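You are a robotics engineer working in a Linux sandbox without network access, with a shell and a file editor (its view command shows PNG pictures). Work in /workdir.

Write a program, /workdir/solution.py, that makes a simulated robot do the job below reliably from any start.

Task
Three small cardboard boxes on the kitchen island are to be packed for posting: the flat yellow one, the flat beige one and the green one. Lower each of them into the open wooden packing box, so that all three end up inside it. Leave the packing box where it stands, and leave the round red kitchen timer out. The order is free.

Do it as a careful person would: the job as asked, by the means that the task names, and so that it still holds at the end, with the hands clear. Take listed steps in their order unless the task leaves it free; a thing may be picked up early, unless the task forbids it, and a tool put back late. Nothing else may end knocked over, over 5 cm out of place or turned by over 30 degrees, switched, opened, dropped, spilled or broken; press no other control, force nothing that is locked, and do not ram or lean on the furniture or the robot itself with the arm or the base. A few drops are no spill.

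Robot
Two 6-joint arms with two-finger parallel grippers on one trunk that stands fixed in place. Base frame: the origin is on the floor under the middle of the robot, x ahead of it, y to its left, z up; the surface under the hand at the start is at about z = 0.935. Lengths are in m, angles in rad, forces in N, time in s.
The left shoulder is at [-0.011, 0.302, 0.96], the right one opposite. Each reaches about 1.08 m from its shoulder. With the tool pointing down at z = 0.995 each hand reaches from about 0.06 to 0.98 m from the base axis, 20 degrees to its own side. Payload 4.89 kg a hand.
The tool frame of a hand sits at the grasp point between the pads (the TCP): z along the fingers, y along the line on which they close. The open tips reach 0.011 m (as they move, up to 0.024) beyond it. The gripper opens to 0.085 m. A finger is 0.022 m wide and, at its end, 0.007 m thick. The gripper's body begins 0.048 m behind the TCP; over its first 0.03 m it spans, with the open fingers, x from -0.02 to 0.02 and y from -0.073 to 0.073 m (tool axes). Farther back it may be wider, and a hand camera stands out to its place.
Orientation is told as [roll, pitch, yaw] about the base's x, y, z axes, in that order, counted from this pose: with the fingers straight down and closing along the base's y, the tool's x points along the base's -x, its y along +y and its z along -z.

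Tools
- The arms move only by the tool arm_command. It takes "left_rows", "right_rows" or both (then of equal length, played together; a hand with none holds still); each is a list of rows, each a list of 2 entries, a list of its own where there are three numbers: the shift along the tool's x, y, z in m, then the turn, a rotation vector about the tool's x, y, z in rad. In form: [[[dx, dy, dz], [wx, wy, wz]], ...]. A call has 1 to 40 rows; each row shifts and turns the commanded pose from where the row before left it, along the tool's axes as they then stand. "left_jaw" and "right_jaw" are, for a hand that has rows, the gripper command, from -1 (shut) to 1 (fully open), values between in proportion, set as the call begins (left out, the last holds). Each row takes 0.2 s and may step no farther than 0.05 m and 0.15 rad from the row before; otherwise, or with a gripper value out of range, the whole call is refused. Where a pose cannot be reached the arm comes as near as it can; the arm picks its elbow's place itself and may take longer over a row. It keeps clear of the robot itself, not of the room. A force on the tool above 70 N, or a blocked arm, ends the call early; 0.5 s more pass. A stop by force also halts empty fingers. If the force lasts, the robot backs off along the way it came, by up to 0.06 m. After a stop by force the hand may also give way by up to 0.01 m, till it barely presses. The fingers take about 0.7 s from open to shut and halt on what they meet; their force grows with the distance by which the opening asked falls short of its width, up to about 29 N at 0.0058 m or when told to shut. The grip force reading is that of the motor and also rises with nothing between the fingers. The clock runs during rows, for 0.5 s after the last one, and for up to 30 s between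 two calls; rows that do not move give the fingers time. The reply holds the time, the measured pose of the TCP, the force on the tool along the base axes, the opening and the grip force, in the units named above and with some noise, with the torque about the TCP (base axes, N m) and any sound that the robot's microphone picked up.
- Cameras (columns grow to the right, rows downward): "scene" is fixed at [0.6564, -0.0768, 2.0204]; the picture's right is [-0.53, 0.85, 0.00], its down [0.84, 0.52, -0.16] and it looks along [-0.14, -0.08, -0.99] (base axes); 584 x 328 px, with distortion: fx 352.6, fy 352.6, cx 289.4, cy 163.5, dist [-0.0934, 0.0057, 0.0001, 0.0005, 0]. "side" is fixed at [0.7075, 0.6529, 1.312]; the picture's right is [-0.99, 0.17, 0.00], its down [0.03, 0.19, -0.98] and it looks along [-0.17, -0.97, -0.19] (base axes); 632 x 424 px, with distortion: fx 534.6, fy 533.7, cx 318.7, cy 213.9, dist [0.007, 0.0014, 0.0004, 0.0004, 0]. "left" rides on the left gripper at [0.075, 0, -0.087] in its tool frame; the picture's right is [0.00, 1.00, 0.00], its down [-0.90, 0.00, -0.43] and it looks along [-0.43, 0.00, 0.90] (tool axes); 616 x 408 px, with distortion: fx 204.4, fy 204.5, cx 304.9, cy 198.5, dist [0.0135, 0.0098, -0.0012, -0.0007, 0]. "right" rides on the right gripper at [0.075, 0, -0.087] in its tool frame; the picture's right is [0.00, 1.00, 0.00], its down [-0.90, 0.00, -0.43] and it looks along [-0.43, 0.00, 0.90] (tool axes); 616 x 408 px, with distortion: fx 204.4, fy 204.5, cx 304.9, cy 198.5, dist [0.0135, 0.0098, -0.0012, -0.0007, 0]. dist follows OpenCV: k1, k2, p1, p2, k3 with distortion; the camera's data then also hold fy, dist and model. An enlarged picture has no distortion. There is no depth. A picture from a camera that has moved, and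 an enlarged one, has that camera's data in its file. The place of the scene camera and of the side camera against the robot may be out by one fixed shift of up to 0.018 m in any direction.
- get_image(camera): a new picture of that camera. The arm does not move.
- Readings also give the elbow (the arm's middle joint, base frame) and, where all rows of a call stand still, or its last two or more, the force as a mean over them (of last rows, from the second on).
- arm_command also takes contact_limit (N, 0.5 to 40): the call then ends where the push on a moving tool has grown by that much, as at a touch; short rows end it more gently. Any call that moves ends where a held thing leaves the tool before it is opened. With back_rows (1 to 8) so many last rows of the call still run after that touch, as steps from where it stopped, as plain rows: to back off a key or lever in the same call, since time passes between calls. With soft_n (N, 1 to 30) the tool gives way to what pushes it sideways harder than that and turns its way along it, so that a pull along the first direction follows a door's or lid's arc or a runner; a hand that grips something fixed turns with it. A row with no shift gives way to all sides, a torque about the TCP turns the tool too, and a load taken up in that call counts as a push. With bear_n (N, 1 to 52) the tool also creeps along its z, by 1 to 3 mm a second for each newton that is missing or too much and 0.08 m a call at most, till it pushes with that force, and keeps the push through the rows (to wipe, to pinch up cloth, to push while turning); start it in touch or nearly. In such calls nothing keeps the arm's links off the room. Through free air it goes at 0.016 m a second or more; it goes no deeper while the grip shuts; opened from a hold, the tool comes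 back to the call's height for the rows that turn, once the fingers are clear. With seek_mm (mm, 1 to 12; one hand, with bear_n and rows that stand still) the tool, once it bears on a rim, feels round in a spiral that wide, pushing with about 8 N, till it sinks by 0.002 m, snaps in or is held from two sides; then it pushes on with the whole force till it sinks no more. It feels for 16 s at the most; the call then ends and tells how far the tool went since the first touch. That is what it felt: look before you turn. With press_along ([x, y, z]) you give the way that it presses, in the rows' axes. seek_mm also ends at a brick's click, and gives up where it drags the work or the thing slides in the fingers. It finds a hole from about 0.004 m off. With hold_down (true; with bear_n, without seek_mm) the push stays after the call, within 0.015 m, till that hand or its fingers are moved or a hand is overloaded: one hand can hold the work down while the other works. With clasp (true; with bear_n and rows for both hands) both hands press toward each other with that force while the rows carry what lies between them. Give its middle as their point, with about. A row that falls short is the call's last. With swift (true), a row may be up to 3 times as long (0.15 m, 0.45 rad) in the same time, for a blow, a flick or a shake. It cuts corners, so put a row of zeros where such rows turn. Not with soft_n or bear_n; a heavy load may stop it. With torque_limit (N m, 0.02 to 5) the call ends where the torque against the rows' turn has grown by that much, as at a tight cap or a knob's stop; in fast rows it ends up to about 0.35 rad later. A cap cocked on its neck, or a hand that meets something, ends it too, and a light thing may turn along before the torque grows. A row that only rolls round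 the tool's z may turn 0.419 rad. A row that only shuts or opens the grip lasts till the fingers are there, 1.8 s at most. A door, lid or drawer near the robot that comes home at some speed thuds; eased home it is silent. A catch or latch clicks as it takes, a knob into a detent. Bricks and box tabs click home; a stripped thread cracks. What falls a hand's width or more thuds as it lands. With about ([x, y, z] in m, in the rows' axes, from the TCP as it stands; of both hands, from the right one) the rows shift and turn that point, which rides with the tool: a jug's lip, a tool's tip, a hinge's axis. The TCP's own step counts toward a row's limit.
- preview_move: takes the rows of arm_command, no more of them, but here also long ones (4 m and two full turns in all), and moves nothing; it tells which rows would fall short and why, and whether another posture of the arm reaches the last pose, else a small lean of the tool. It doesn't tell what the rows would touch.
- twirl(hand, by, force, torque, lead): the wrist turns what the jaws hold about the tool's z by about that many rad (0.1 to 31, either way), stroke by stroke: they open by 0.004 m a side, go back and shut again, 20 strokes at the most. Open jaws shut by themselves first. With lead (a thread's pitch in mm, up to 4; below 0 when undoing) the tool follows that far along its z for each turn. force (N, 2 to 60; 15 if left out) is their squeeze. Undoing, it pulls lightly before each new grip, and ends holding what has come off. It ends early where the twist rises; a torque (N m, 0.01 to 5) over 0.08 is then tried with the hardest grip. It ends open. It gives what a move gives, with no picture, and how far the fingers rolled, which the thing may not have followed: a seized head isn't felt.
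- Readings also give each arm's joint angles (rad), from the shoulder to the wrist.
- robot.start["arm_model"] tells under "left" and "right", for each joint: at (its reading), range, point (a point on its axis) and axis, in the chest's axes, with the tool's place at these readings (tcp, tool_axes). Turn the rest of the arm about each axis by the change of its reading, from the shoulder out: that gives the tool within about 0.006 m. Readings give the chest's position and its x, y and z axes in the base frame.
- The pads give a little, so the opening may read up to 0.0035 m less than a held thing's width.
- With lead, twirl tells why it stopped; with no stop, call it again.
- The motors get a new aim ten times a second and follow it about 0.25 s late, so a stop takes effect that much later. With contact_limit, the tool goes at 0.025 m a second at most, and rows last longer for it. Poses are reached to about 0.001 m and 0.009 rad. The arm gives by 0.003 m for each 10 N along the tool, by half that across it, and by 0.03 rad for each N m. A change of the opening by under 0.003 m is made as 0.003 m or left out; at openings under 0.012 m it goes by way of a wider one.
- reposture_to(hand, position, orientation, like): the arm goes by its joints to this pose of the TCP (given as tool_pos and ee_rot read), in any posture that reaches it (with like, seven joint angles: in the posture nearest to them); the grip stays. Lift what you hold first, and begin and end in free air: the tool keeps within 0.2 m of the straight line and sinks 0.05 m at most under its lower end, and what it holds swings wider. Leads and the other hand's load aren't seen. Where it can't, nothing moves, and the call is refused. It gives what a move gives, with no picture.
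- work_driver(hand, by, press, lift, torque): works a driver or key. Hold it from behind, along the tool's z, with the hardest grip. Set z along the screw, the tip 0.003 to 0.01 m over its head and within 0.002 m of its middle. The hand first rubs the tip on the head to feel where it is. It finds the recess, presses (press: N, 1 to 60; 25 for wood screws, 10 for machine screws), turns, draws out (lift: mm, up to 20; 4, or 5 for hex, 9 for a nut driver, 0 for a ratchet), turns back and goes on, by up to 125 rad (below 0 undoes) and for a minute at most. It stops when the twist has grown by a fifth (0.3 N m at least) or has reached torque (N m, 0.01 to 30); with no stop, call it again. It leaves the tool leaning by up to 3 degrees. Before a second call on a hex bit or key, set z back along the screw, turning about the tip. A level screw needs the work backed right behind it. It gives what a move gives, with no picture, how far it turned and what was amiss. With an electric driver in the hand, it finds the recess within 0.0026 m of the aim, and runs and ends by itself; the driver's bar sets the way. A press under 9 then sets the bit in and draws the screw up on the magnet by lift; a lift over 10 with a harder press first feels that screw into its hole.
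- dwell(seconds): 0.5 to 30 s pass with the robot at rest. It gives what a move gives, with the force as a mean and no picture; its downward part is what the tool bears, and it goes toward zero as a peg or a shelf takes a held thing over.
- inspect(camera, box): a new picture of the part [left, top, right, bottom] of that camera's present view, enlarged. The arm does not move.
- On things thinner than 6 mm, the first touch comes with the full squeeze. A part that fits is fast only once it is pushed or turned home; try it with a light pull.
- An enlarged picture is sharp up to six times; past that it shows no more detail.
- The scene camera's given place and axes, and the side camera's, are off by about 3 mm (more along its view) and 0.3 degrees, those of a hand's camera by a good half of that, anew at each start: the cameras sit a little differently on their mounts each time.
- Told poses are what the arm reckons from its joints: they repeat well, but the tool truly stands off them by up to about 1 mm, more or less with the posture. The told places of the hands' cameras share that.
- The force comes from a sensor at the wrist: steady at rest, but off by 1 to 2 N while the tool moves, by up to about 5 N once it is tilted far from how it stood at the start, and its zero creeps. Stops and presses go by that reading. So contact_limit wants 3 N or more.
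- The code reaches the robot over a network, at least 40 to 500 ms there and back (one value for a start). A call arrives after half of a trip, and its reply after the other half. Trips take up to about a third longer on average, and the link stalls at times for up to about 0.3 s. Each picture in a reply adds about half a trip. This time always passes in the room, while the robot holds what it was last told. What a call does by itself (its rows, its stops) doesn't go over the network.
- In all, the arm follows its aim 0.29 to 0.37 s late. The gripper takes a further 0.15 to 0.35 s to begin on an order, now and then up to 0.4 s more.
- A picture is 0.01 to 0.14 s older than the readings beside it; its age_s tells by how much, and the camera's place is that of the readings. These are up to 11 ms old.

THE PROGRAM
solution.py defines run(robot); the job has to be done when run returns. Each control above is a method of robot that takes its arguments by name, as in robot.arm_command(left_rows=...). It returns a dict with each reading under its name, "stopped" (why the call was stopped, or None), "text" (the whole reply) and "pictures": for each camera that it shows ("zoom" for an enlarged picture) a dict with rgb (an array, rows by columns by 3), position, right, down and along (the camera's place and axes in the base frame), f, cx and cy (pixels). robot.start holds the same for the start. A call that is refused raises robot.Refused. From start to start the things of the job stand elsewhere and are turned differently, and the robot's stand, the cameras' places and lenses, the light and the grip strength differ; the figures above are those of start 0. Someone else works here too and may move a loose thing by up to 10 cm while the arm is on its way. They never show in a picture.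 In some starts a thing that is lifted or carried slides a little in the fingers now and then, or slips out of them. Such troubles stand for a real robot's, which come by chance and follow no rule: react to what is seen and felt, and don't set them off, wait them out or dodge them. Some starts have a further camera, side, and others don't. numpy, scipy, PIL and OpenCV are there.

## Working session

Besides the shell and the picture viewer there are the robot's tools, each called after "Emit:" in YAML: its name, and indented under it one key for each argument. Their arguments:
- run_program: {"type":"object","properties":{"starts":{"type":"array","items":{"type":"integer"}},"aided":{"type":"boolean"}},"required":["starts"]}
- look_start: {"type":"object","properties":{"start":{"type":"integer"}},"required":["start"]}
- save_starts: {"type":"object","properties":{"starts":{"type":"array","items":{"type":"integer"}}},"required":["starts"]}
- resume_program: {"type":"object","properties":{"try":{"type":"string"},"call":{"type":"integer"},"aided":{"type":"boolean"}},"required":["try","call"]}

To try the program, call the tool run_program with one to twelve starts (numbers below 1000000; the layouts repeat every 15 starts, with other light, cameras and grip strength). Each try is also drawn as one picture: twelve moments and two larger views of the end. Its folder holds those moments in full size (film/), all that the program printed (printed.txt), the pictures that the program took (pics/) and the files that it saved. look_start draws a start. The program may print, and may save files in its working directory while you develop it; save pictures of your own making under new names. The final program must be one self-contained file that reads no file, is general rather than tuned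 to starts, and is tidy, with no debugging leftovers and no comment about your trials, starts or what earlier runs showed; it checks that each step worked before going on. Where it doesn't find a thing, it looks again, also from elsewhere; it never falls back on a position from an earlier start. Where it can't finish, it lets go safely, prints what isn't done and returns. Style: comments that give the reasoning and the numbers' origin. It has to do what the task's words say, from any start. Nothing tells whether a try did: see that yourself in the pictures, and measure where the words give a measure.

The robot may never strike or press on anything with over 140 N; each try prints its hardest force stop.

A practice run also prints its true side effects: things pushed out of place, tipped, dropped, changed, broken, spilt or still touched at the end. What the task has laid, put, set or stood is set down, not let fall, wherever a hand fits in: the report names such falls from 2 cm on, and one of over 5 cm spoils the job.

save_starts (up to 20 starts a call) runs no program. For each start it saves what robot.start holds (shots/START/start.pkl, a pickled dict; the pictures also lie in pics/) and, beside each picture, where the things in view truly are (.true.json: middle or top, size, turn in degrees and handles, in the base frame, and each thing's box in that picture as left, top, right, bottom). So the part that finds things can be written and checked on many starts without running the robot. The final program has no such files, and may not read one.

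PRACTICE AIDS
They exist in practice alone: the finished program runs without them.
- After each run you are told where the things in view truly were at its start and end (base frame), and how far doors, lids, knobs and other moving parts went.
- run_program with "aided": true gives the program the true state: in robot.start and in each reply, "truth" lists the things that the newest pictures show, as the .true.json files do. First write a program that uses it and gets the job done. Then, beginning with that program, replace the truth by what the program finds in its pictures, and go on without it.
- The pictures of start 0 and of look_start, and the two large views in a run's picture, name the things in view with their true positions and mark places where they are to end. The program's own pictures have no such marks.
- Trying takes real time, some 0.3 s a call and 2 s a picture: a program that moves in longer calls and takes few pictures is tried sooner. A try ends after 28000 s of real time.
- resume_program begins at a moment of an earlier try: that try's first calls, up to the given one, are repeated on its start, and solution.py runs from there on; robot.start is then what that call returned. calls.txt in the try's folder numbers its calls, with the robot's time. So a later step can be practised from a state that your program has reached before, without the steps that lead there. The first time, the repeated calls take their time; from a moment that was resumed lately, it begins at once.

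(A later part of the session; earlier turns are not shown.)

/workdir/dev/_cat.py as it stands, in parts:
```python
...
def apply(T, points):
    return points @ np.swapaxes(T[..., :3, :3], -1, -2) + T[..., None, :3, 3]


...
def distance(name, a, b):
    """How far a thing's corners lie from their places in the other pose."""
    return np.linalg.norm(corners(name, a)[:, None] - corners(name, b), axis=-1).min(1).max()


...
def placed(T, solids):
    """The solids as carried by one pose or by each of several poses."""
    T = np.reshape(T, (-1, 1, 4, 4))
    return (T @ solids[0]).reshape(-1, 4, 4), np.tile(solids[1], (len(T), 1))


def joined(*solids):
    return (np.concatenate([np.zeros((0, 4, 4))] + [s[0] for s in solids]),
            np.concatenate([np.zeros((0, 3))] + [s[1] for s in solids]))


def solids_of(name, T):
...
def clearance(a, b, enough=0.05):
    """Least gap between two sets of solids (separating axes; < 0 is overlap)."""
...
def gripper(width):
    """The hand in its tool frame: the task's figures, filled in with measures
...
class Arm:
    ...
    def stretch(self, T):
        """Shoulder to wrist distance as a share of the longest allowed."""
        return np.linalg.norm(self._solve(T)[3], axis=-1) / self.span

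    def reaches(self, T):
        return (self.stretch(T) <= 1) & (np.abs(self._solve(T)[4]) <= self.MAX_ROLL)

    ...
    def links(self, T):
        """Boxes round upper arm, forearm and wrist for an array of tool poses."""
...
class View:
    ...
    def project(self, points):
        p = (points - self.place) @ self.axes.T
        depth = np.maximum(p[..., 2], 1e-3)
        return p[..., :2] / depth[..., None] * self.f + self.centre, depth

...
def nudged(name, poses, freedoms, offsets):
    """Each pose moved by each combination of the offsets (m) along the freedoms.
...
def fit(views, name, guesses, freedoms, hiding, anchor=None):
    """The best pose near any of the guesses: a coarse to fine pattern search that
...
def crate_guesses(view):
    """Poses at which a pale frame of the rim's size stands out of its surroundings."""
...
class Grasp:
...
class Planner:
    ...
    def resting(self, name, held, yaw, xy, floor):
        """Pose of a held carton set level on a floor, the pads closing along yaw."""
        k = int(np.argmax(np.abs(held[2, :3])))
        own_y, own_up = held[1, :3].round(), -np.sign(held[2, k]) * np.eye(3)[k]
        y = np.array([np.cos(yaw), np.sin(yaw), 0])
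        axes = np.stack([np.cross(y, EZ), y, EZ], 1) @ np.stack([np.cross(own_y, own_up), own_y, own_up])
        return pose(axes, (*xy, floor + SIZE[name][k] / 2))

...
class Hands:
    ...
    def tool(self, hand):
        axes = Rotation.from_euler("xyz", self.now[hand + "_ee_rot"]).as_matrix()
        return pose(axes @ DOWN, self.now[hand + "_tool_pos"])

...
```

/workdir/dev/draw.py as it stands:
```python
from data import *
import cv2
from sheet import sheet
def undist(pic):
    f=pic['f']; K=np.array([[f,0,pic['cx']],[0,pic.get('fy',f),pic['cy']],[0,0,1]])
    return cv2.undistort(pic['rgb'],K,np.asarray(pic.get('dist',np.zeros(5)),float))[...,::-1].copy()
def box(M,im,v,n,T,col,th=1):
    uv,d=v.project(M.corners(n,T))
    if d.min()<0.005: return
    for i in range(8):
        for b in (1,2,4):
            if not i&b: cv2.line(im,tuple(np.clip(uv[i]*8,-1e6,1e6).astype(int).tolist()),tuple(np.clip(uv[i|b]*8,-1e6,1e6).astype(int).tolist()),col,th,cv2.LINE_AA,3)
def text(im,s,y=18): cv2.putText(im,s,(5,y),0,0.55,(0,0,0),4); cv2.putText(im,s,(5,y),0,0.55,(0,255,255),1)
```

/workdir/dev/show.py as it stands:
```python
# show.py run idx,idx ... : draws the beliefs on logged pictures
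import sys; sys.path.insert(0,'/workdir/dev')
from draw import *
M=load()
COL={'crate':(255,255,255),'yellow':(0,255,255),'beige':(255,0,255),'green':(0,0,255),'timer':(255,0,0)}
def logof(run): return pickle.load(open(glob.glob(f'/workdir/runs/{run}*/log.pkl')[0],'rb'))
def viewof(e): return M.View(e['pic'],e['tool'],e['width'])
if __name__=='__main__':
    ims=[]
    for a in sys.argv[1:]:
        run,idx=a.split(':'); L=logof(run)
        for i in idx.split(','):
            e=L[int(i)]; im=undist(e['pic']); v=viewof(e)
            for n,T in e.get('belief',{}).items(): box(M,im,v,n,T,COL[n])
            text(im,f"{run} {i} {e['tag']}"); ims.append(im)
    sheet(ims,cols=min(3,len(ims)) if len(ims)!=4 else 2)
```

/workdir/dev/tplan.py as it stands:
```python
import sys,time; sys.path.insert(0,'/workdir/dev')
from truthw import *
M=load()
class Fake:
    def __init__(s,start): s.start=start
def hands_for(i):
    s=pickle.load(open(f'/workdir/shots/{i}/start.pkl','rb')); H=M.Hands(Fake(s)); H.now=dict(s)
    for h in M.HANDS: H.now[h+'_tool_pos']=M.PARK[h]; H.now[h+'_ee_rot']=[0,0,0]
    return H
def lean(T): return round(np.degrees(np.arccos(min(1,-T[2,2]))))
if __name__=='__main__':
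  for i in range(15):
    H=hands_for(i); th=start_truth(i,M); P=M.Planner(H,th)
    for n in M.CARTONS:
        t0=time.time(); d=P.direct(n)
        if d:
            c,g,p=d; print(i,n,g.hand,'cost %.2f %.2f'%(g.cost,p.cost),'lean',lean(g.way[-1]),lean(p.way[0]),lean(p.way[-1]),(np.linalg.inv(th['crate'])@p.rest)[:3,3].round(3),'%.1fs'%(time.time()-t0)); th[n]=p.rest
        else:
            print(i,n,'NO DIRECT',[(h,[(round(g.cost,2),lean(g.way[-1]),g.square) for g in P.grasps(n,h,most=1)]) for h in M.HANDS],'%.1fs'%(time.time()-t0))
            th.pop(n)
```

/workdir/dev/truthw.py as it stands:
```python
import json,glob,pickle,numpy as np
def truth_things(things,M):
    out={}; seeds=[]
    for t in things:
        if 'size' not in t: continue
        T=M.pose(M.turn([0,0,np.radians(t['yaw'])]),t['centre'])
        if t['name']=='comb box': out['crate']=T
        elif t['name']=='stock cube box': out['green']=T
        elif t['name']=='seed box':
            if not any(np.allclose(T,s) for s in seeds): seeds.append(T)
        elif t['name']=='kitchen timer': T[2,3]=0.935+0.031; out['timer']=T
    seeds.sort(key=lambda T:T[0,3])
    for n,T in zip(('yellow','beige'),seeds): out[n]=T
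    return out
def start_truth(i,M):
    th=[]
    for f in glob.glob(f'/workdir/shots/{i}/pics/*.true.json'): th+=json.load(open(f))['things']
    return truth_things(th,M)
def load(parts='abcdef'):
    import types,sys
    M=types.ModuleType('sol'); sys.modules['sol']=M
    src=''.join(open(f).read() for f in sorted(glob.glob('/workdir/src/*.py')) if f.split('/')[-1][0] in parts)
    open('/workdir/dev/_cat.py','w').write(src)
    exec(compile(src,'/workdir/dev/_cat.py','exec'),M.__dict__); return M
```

View /workdir/dev/m.png

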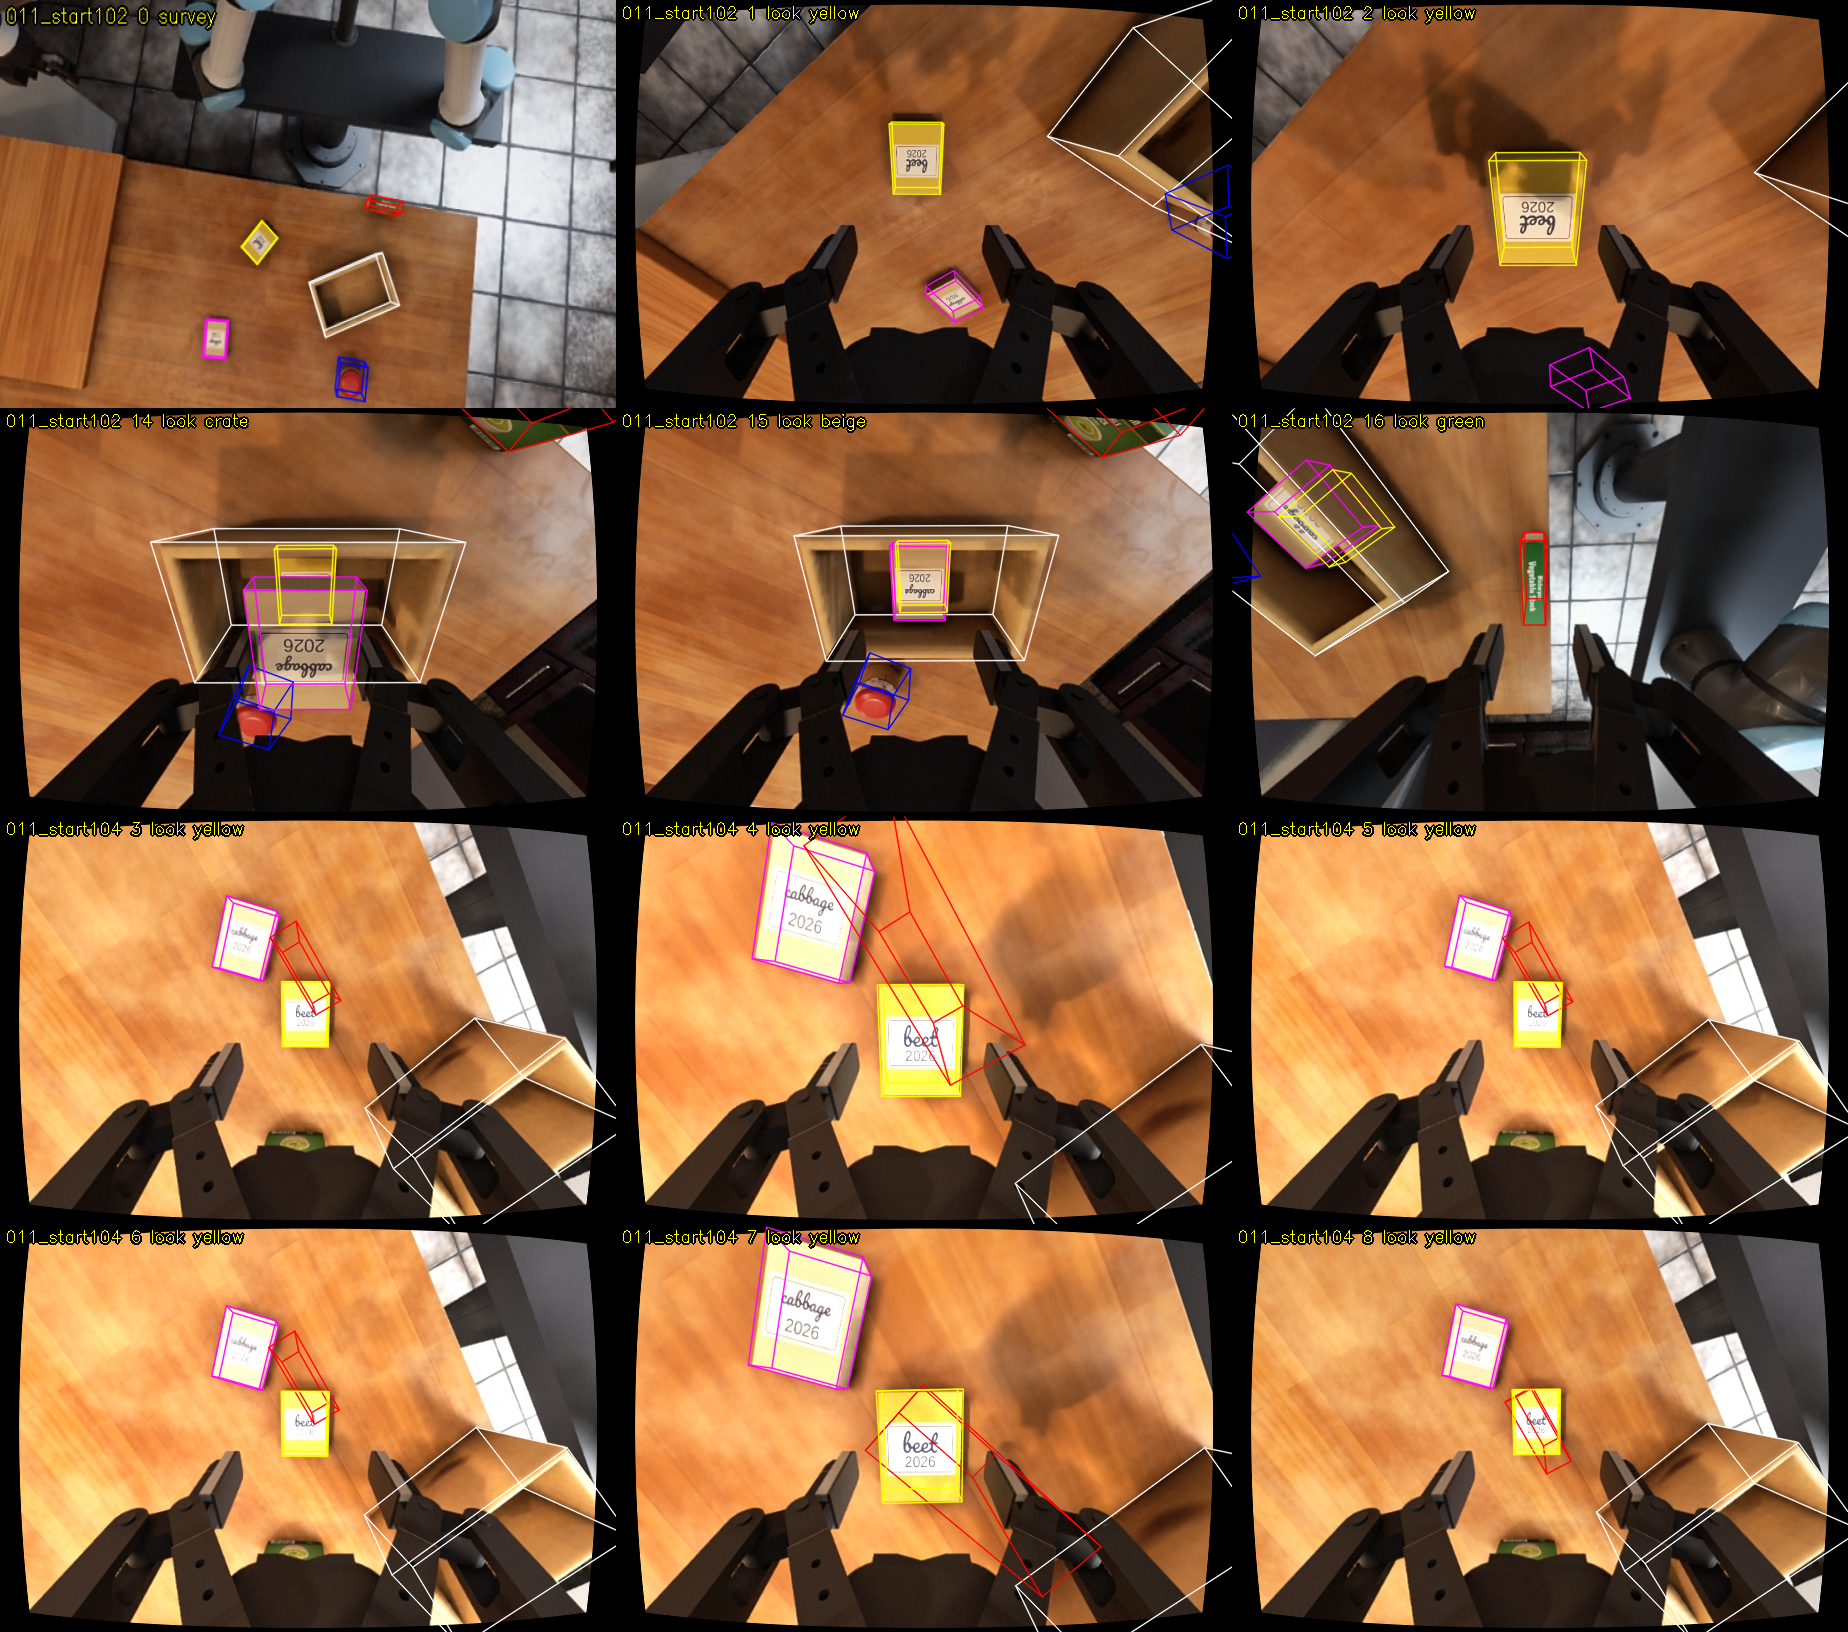

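```bash
cd /workdir && cat > dev/t1.py <<'E'
import sys; sys.path.insert(0,'/workdir/dev')
from tplan import *
def logof(run): return pickle.load(open(glob.glob(f'/workdir/runs/{run}*/log.pkl')[0],'rb'))
L=logof('011_start102'); H=hands_for(12)
for i in (15,16,17,18,19,20,21,22,23):
    e=L[i]; b=e['belief']; C=np.linalg.inv(b['crate'])
    print(i,e['tag'],'crate',b['crate'][:2,3].round(3),{n:((C@b[n])[:3,3]*1000).round().tolist()+[round(np.degrees(np.arctan2((C@b[n])[1,0],(C@b[n])[0,0])))] for n in ('yellow','beige')}, (np.linalg.inv(e['tool'])@b['green'])[:3].round(3).tolist() if 'held' in e['tag'] or 'crate' in e['tag'] else '')
L=logof('011_start107')
for i in range(8):
    e=L[i]; b=e['belief']
    print(i,e['tag'],'crate',b['crate'][:2,3].round(3),(np.linalg.inv(e['tool'])@b['yellow'])[:3].round(3).tolist() if e['tool'] is not None else '')
E
python3 dev/t1.py
```

```text
15 look beige crate [0.635 0.094] {'yellow': [2.0, -2.0, -29.0, -180], 'beige': [6.0, -3.0, -7.0, 179]} 
16 look green crate [0.635 0.089] {'yellow': [2.0, -2.0, -29.0, -180], 'beige': [6.0, -3.0, -7.0, 179]} 
17 look green crate [0.635 0.089] {'yellow': [2.0, -2.0, -29.0, -180], 'beige': [6.0, -3.0, -7.0, 179]} 
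18 held green crate [0.635 0.089] {'yellow': [2.0, -2.0, -29.0, -180], 'beige': [6.0, -3.0, -7.0, 179]} [[-1.0, -0.0, 0.017, 0.003], [-0.0, 1.0, 0.0, 0.0], [-0.017, 0.0, -1.0, 0.037]]
19 look green crate [0.636 0.09 ] {'yellow': [2.0, -2.0, -29.0, -180], 'beige': [6.0, -3.0, -7.0, 179]} 
20 look green crate [0.635 0.089] {'yellow': [2.0, -2.0, -29.0, -180], 'beige': [6.0, -3.0, -7.0, 179]} 
21 look green crate [0.635 0.089] {'yellow': [2.0, -2.0, -29.0, -180], 'beige': [6.0, -3.0, -7.0, 179]} 
22 held green crate [0.635 0.089] {'yellow': [2.0, -2.0, -29.0, -180], 'beige': [6.0, -3.0, -7.0, 179]} [[-1.0, 0.0, 0.0, 0.001], [0.0, 1.0, 0.0, 0.0], [-0.0, 0.0, -1.0, 0.038]]
23 look crate crate [0.631 0.091] {'yellow': [2.0, -2.0, -29.0, -180], 'beige': [6.0, -3.0, -7.0, 179]} [[-1.0, -0.0, -0.026, 0.002], [-0.0, 1.0, -0.0, 0.0], [0.026, -0.0, -1.0, 0.036]]
0 survey crate [0.448 0.006] 
1 look yellow crate [ 0.454 -0.001] [[0.01, 1.0, 0.003, 0.007], [1.0, -0.01, -0.009, 0.001], [-0.009, 0.003, -1.0, 0.164]]
2 look yellow crate [ 0.454 -0.001] [[0.006, 1.0, -0.002, 0.025], [1.0, -0.006, 0.01, -0.001], [0.01, -0.002, -1.0, 0.047]]
3 held yellow crate [ 0.454 -0.001] [[-0.0, 1.0, 0.009, 0.025], [1.0, 0.0, -0.0, -0.0], [-0.0, 0.009, -1.0, 0.014]]
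4 look crate crate [0.453 0.003] [[0.0, 0.998, 0.057, 0.026], [1.0, -0.0, 0.0, 0.0], [0.0, 0.057, -0.998, 0.015]]
5 look yellow crate [ 0.454 -0.001] [[-0.011, 1.0, 0.002, 0.025], [1.0, 0.011, 0.0, -0.002], [-0.0, 0.002, -1.0, 0.165]]
6 look yellow crate [ 0.454 -0.001] [[-0.002, 0.99, 0.138, -0.008], [1.0, 0.002, 0.002, 0.0], [0.002, 0.138, -0.99, 0.165]]
7 look yellow crate [ 0.454 -0.001] [[0.002, 0.99, 0.138, 0.007], [1.0, -0.002, 0.002, -0.001], [0.002, 0.138, -0.99, 0.05]]
```

```bash
cd /workdir && cat > dev/t1.py <<'E'
import sys; sys.path.insert(0,'/workdir/dev')
from tplan import *
def logof(run): return pickle.load(open(glob.glob(f'/workdir/runs/{run}*/log.pkl')[0],'rb'))
def probe(run,i,lay,name,hand,width):
    L=logof(run); H=hands_for(lay)
    e=L[i]; b=e['belief']; P=M.Planner(H,dict(b)); held=np.linalg.inv(e['tool'])@b[name]
    g=M.Grasp(name,hand,width,width,None,held,0,True); crate=b['crate']; heading=np.arctan2(crate[1,0],crate[0,0])
    print(run,i,e['cam'])
    for yaw in (heading,heading+np.pi):
      for x in np.arange(-0.06,0.0601,0.006):
        rest=P.resting(name,held,yaw,crate[:2,3]+x*crate[:2,0],0.945); tool=rest@np.linalg.inv(held)
        beside=M.joined(*[M.solids_of(n,T) for n,T in b.items() if n!=name])
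        parts=[M.placed(tool,M.gripper(w)) for w in (width,width+0.008)]
        print('%.0f'%(x*1000),'load %.1f'%(1000*M.clearance(M.solids_of(name,rest),beside)),[ [round(1000*M.clearance((p[0][k:k+1],p[1][k:k+1]),beside)) for k in range(9)] for p in parts], 'links %.0f'%(1000*M.clearance(H.arms[hand].links(tool[None]),beside)),H.arms[hand].reaches(tool),'%.2f'%H.arms[hand].stretch(tool)) if abs(x)>0.035 or (name!='green' and abs(x)<0.01) else 0
probe('011_start102',18,12,'green','left',0.024)
probe('011_start107',4,2,'yellow','right',0.06)
E
python3 dev/t1.py | awk 'NR<12 || NR>19' | head -40
```

```text
011_start102 18 left
-60 load 6.0 [[11, 17, 4, 11, 3, 31, 50, 50, 50], [7, 13, 0, 11, 3, 31, 50, 50, 50]] links 50 True 0.71
-54 load 6.0 [[17, 11, 10, 11, 3, 31, 50, 50, 50], [13, 7, 6, 11, 3, 31, 50, 50, 50]] links 50 True 0.72
-48 load 6.0 [[23, 5, 16, 11, 3, 31, 50, 50, 50], [19, 5, 12, 11, 3, 31, 50, 50, 50]] links 50 True 0.72
-42 load 1.3 [[29, 5, 22, 11, 3, 31, 50, 50, 50], [25, 5, 18, 11, 3, 31, 50, 50, 50]] links 50 True 0.73
-36 load 0.0 [[24, 5, 24, 11, 3, 31, 50, 50, 50], [28, 5, 24, 11, 3, 31, 50, 50, 50]] links 50 True 0.73
36 load 0.0 [[5, 13, 11, 16, 3, 31, 50, 50, 50], [5, 17, 11, 20, 3, 31, 50, 50, 50]] links 50 True 0.80
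42 load 0.0 [[5, 18, 11, 21, 3, 31, 50, 50, 50], [5, 22, 11, 18, 3, 31, 50, 50, 50]] links 50 True 0.81
48 load 0.0 [[5, 23, 11, 16, 3, 31, 50, 50, 50], [5, 19, 11, 12, 3, 31, 50, 50, 50]] links 50 True 0.81
54 load 5.8 [[5, 17, 11, 10, 3, 31, 50, 50, 50], [5, 13, 11, 6, 3, 31, 50, 50, 50]] links 50 True 0.82
60 load 6.0 [[7, 11, 11, 4, 3, 31, 50, 50, 50], [5, 7, 11, 0, 3, 31, 50, 50, 50]] links 50 True 0.82
54 load 5.8 [[17, 5, 10, 11, 3, 31, 50, 50, 50], [13, 5, 6, 11, 3, 31, 50, 50, 50]] links 50 True 0.83
60 load 6.0 [[11, 5, 4, 11, 3, 31, 50, 50, 50], [7, 5, 0, 11, 3, 31, 50, 50, 50]] links 50 True 0.83
011_start107 4 right
-60 load 0.0 [[0, 11, 0, 13, 0, 0, 36, 17, 22], [0, 11, 0, 13, 0, 0, 36, 17, 22]] links 50 True 0.57
-54 load 6.0 [[0, 11, 0, 13, 0, 0, 36, 17, 22], [0, 11, 0, 13, 0, 0, 36, 17, 22]] links 50 True 0.57
-48 load 8.0 [[5, 11, 0, 13, 0, 0, 36, 17, 23], [1, 11, 0, 13, 0, 0, 36, 17, 23]] links 50 True 0.58
-42 load 8.0 [[11, 11, 4, 13, 0, 0, 36, 17, 23], [7, 11, 0, 13, 0, 0, 36, 17, 23]] links 50 True 0.58
-36 load 8.0 [[11, 11, 10, 13, 0, 0, 36, 17, 23], [11, 11, 6, 13, 0, 0, 36, 17, 23]] links 50 True 0.59
-6 load 8.0 [[11, 11, 13, 13, 5, 0, 36, 17, 23], [11, 11, 13, 13, 5, 0, 36, 17, 23]] links 50 True 0.61
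-0 load 8.0 [[11, 11, 13, 13, 5, 0, 36, 17, 23], [11, 11, 13, 13, 5, 0, 36, 17, 23]] links 50 True 0.62
6 load 8.0 [[11, 11, 13, 13, 5, 0, 36, 17, 23], [11, 11, 13, 13, 5, 0, 36, 17, 23]] links 50 True 0.63
36 load 8.0 [[11, 11, 13, 10, 0, 0, 36, 17, 23], [11, 11, 13, 6, 0, 0, 36, 17, 23]] links 50 True 0.65
42 load 8.0 [[11, 11, 13, 4, 0, 0, 36, 17, 23], [11, 7, 13, 0, 0, 0, 36, 17, 23]] links 50 True 0.66
48 load 8.0 [[11, 5, 13, 0, 0, 0, 36, 17, 23], [11, 1, 13, 0, 0, 0, 36, 17, 23]] links 50 True 0.66
54 load 6.0 [[11, 0, 13, 0, 0, 0, 36, 17, 22], [11, 0, 13, 0, 0, 0, 36, 17, 22]] links 50 True 0.67
60 load 0.0 [[11, 0, 13, 0, 0, 0, 36, 17, 22], [11, 0, 13, 0, 0, 0, 36, 17, 22]] links 50 True 0.68
-60 load 0.0 [[11, 0, 13, 0, 0, 0, 36, 17, 22], [11, 0, 13, 0, 0, 0, 36, 17, 22]] links 50 True 0.63
-54 load 6.0 [[11, 0, 13, 0, 0, 0, 36, 17, 22], [11, 0, 13, 0, 0, 0, 36, 17, 22]] links 50 True 0.63
-48 load 8.0 [[11, 5, 13, 0, 0, 0, 36, 17, 23], [11, 1, 13, 0, 0, 0, 36, 17, 23]] links 50 True 0.64
-42 load 8.0 [[11, 11, 13, 4, 0, 0, 36, 17, 23], [11, 7, 13, 0, 0, 0, 36, 17, 23]] links 50 True 0.64
-36 load 8.0 [[11, 11, 13, 10, 0, 0, 36, 17, 23], [11, 11, 13, 6, 0, 0, 36, 17, 23]] links 50 True 0.65
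-6 load 8.0 [[11, 11, 13, 13, 5, 0, 36, 17, 23], [11, 11, 13, 13, 5, 0, 36, 17, 23]] links 50 True 0.67
-0 load 8.0 [[11, 11, 13, 13, 5, 0, 36, 17, 23], [11, 11, 13, 13, 5, 0, 36, 17, 23]] links 50 True 0.68
6 load 8.0 [[11, 11, 13, 13, 5, 0, 36, 17, 23], [11, 11, 13, 13, 5, 0, 36, 17, 23]] links 50 True 0.68
36 load 8.0 [[11, 11, 10, 13, 0, 0, 36, 17, 23], [11, 11, 6, 13, 0, 0, 36, 17, 23]] links 50 True 0.71
42 load 8.0 [[11, 11, 4, 13, 0, 0, 36, 17, 23], [7, 11, 0, 13, 0, 0, 36, 17, 23]] links 50 True 0.71
48 load 8.0 [[5, 11, 0, 13, 0, 0, 36, 17, 23], [1, 11, 0, 13, 0, 0, 36, 17, 23]] links 50 True 0.72
54 load 6.0 [[0, 11, 0, 13, 0, 0, 36, 17, 22], [0, 11, 0, 13, 0, 0, 36, 17, 22]] links 50 True 0.73
60 load 0.0 [[0, 11, 0, 13, 0, 0, 36, 17, 22], [0, 11, 0, 13, 0, 0, 36, 17, 22]] links 50 True 0.73
```

```bash
cd /workdir && cat > dev/t2.py <<'E'
import sys; sys.path.insert(0,'/workdir/dev')
from show import *
L=logof('011_start102'); e=L[1]; v=viewof(e); b=L[0]['belief']
oth=M.joined(*[M.solids_of(n,T) for n,T in b.items() if n!='crate'])
for g in M.crate_guesses(v)+[M.nudged('crate',b['crate'],M.ON_A_LEVEL,np.linspace(-.01,.01,5))]:
    f=M.fit([v],'crate',g,M.ON_A_LEVEL,oth); print('%.3f'%M.distance('crate',f.pose,b['crate']),np.round([f.score,f.edges,f.colours,f.in_sight],2))
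L=logof('011_start104')
for i in (1,3,4):
    e=L[i]; v=viewof(e); rgb=e['pic']['rgb']
    for n,p in (('yellow',(0,0.033,0.011)),('beige',(0,0.033,0.011)),('yellow',(0.07,0,-0.011))):
        uv=v.project(M.apply(e['belief'][n],np.array([p])))[0][0].astype(int)
        if 0<uv[0]<616 and 0<uv[1]<408: print(i,n,rgb[uv[1],uv[0]],v.tint[uv[1],uv[0]].round(2))
    print('clipped share',(rgb[...,0]>250).mean())
E
python3 dev/t2.py
```

```text
0.017 [0.81 0.49 0.91 0.43]
0.100 [0.8  0.43 0.91 0.48]
0.141 [0.36 0.19 0.35 0.84]
0.017 [0.81 0.49 0.91 0.43]
1 yellow [255 255 124] [-0.39  0.12  0.29]
1 beige [255 255 204] [-0.39 -0.36  0.45]
1 yellow [229 137  68] [ 0.11  0.08 -0.13]
clipped share 0.4598572383498854
3 yellow [255 255 114] [-0.38  0.21  0.27]
3 beige [255 250 193] [-0.37 -0.32  0.44]
3 yellow [212 126  63] [ 0.11  0.07 -0.19]
clipped share 0.19040059205500381
4 yellow [254 243  86] [-0.39  0.39  0.22]
4 beige [254 255 202] [-0.43 -0.37  0.5 ]
4 yellow [162  91  45] [ 0.1   0.03 -0.42]
clipped share 0.39928300865800864
```

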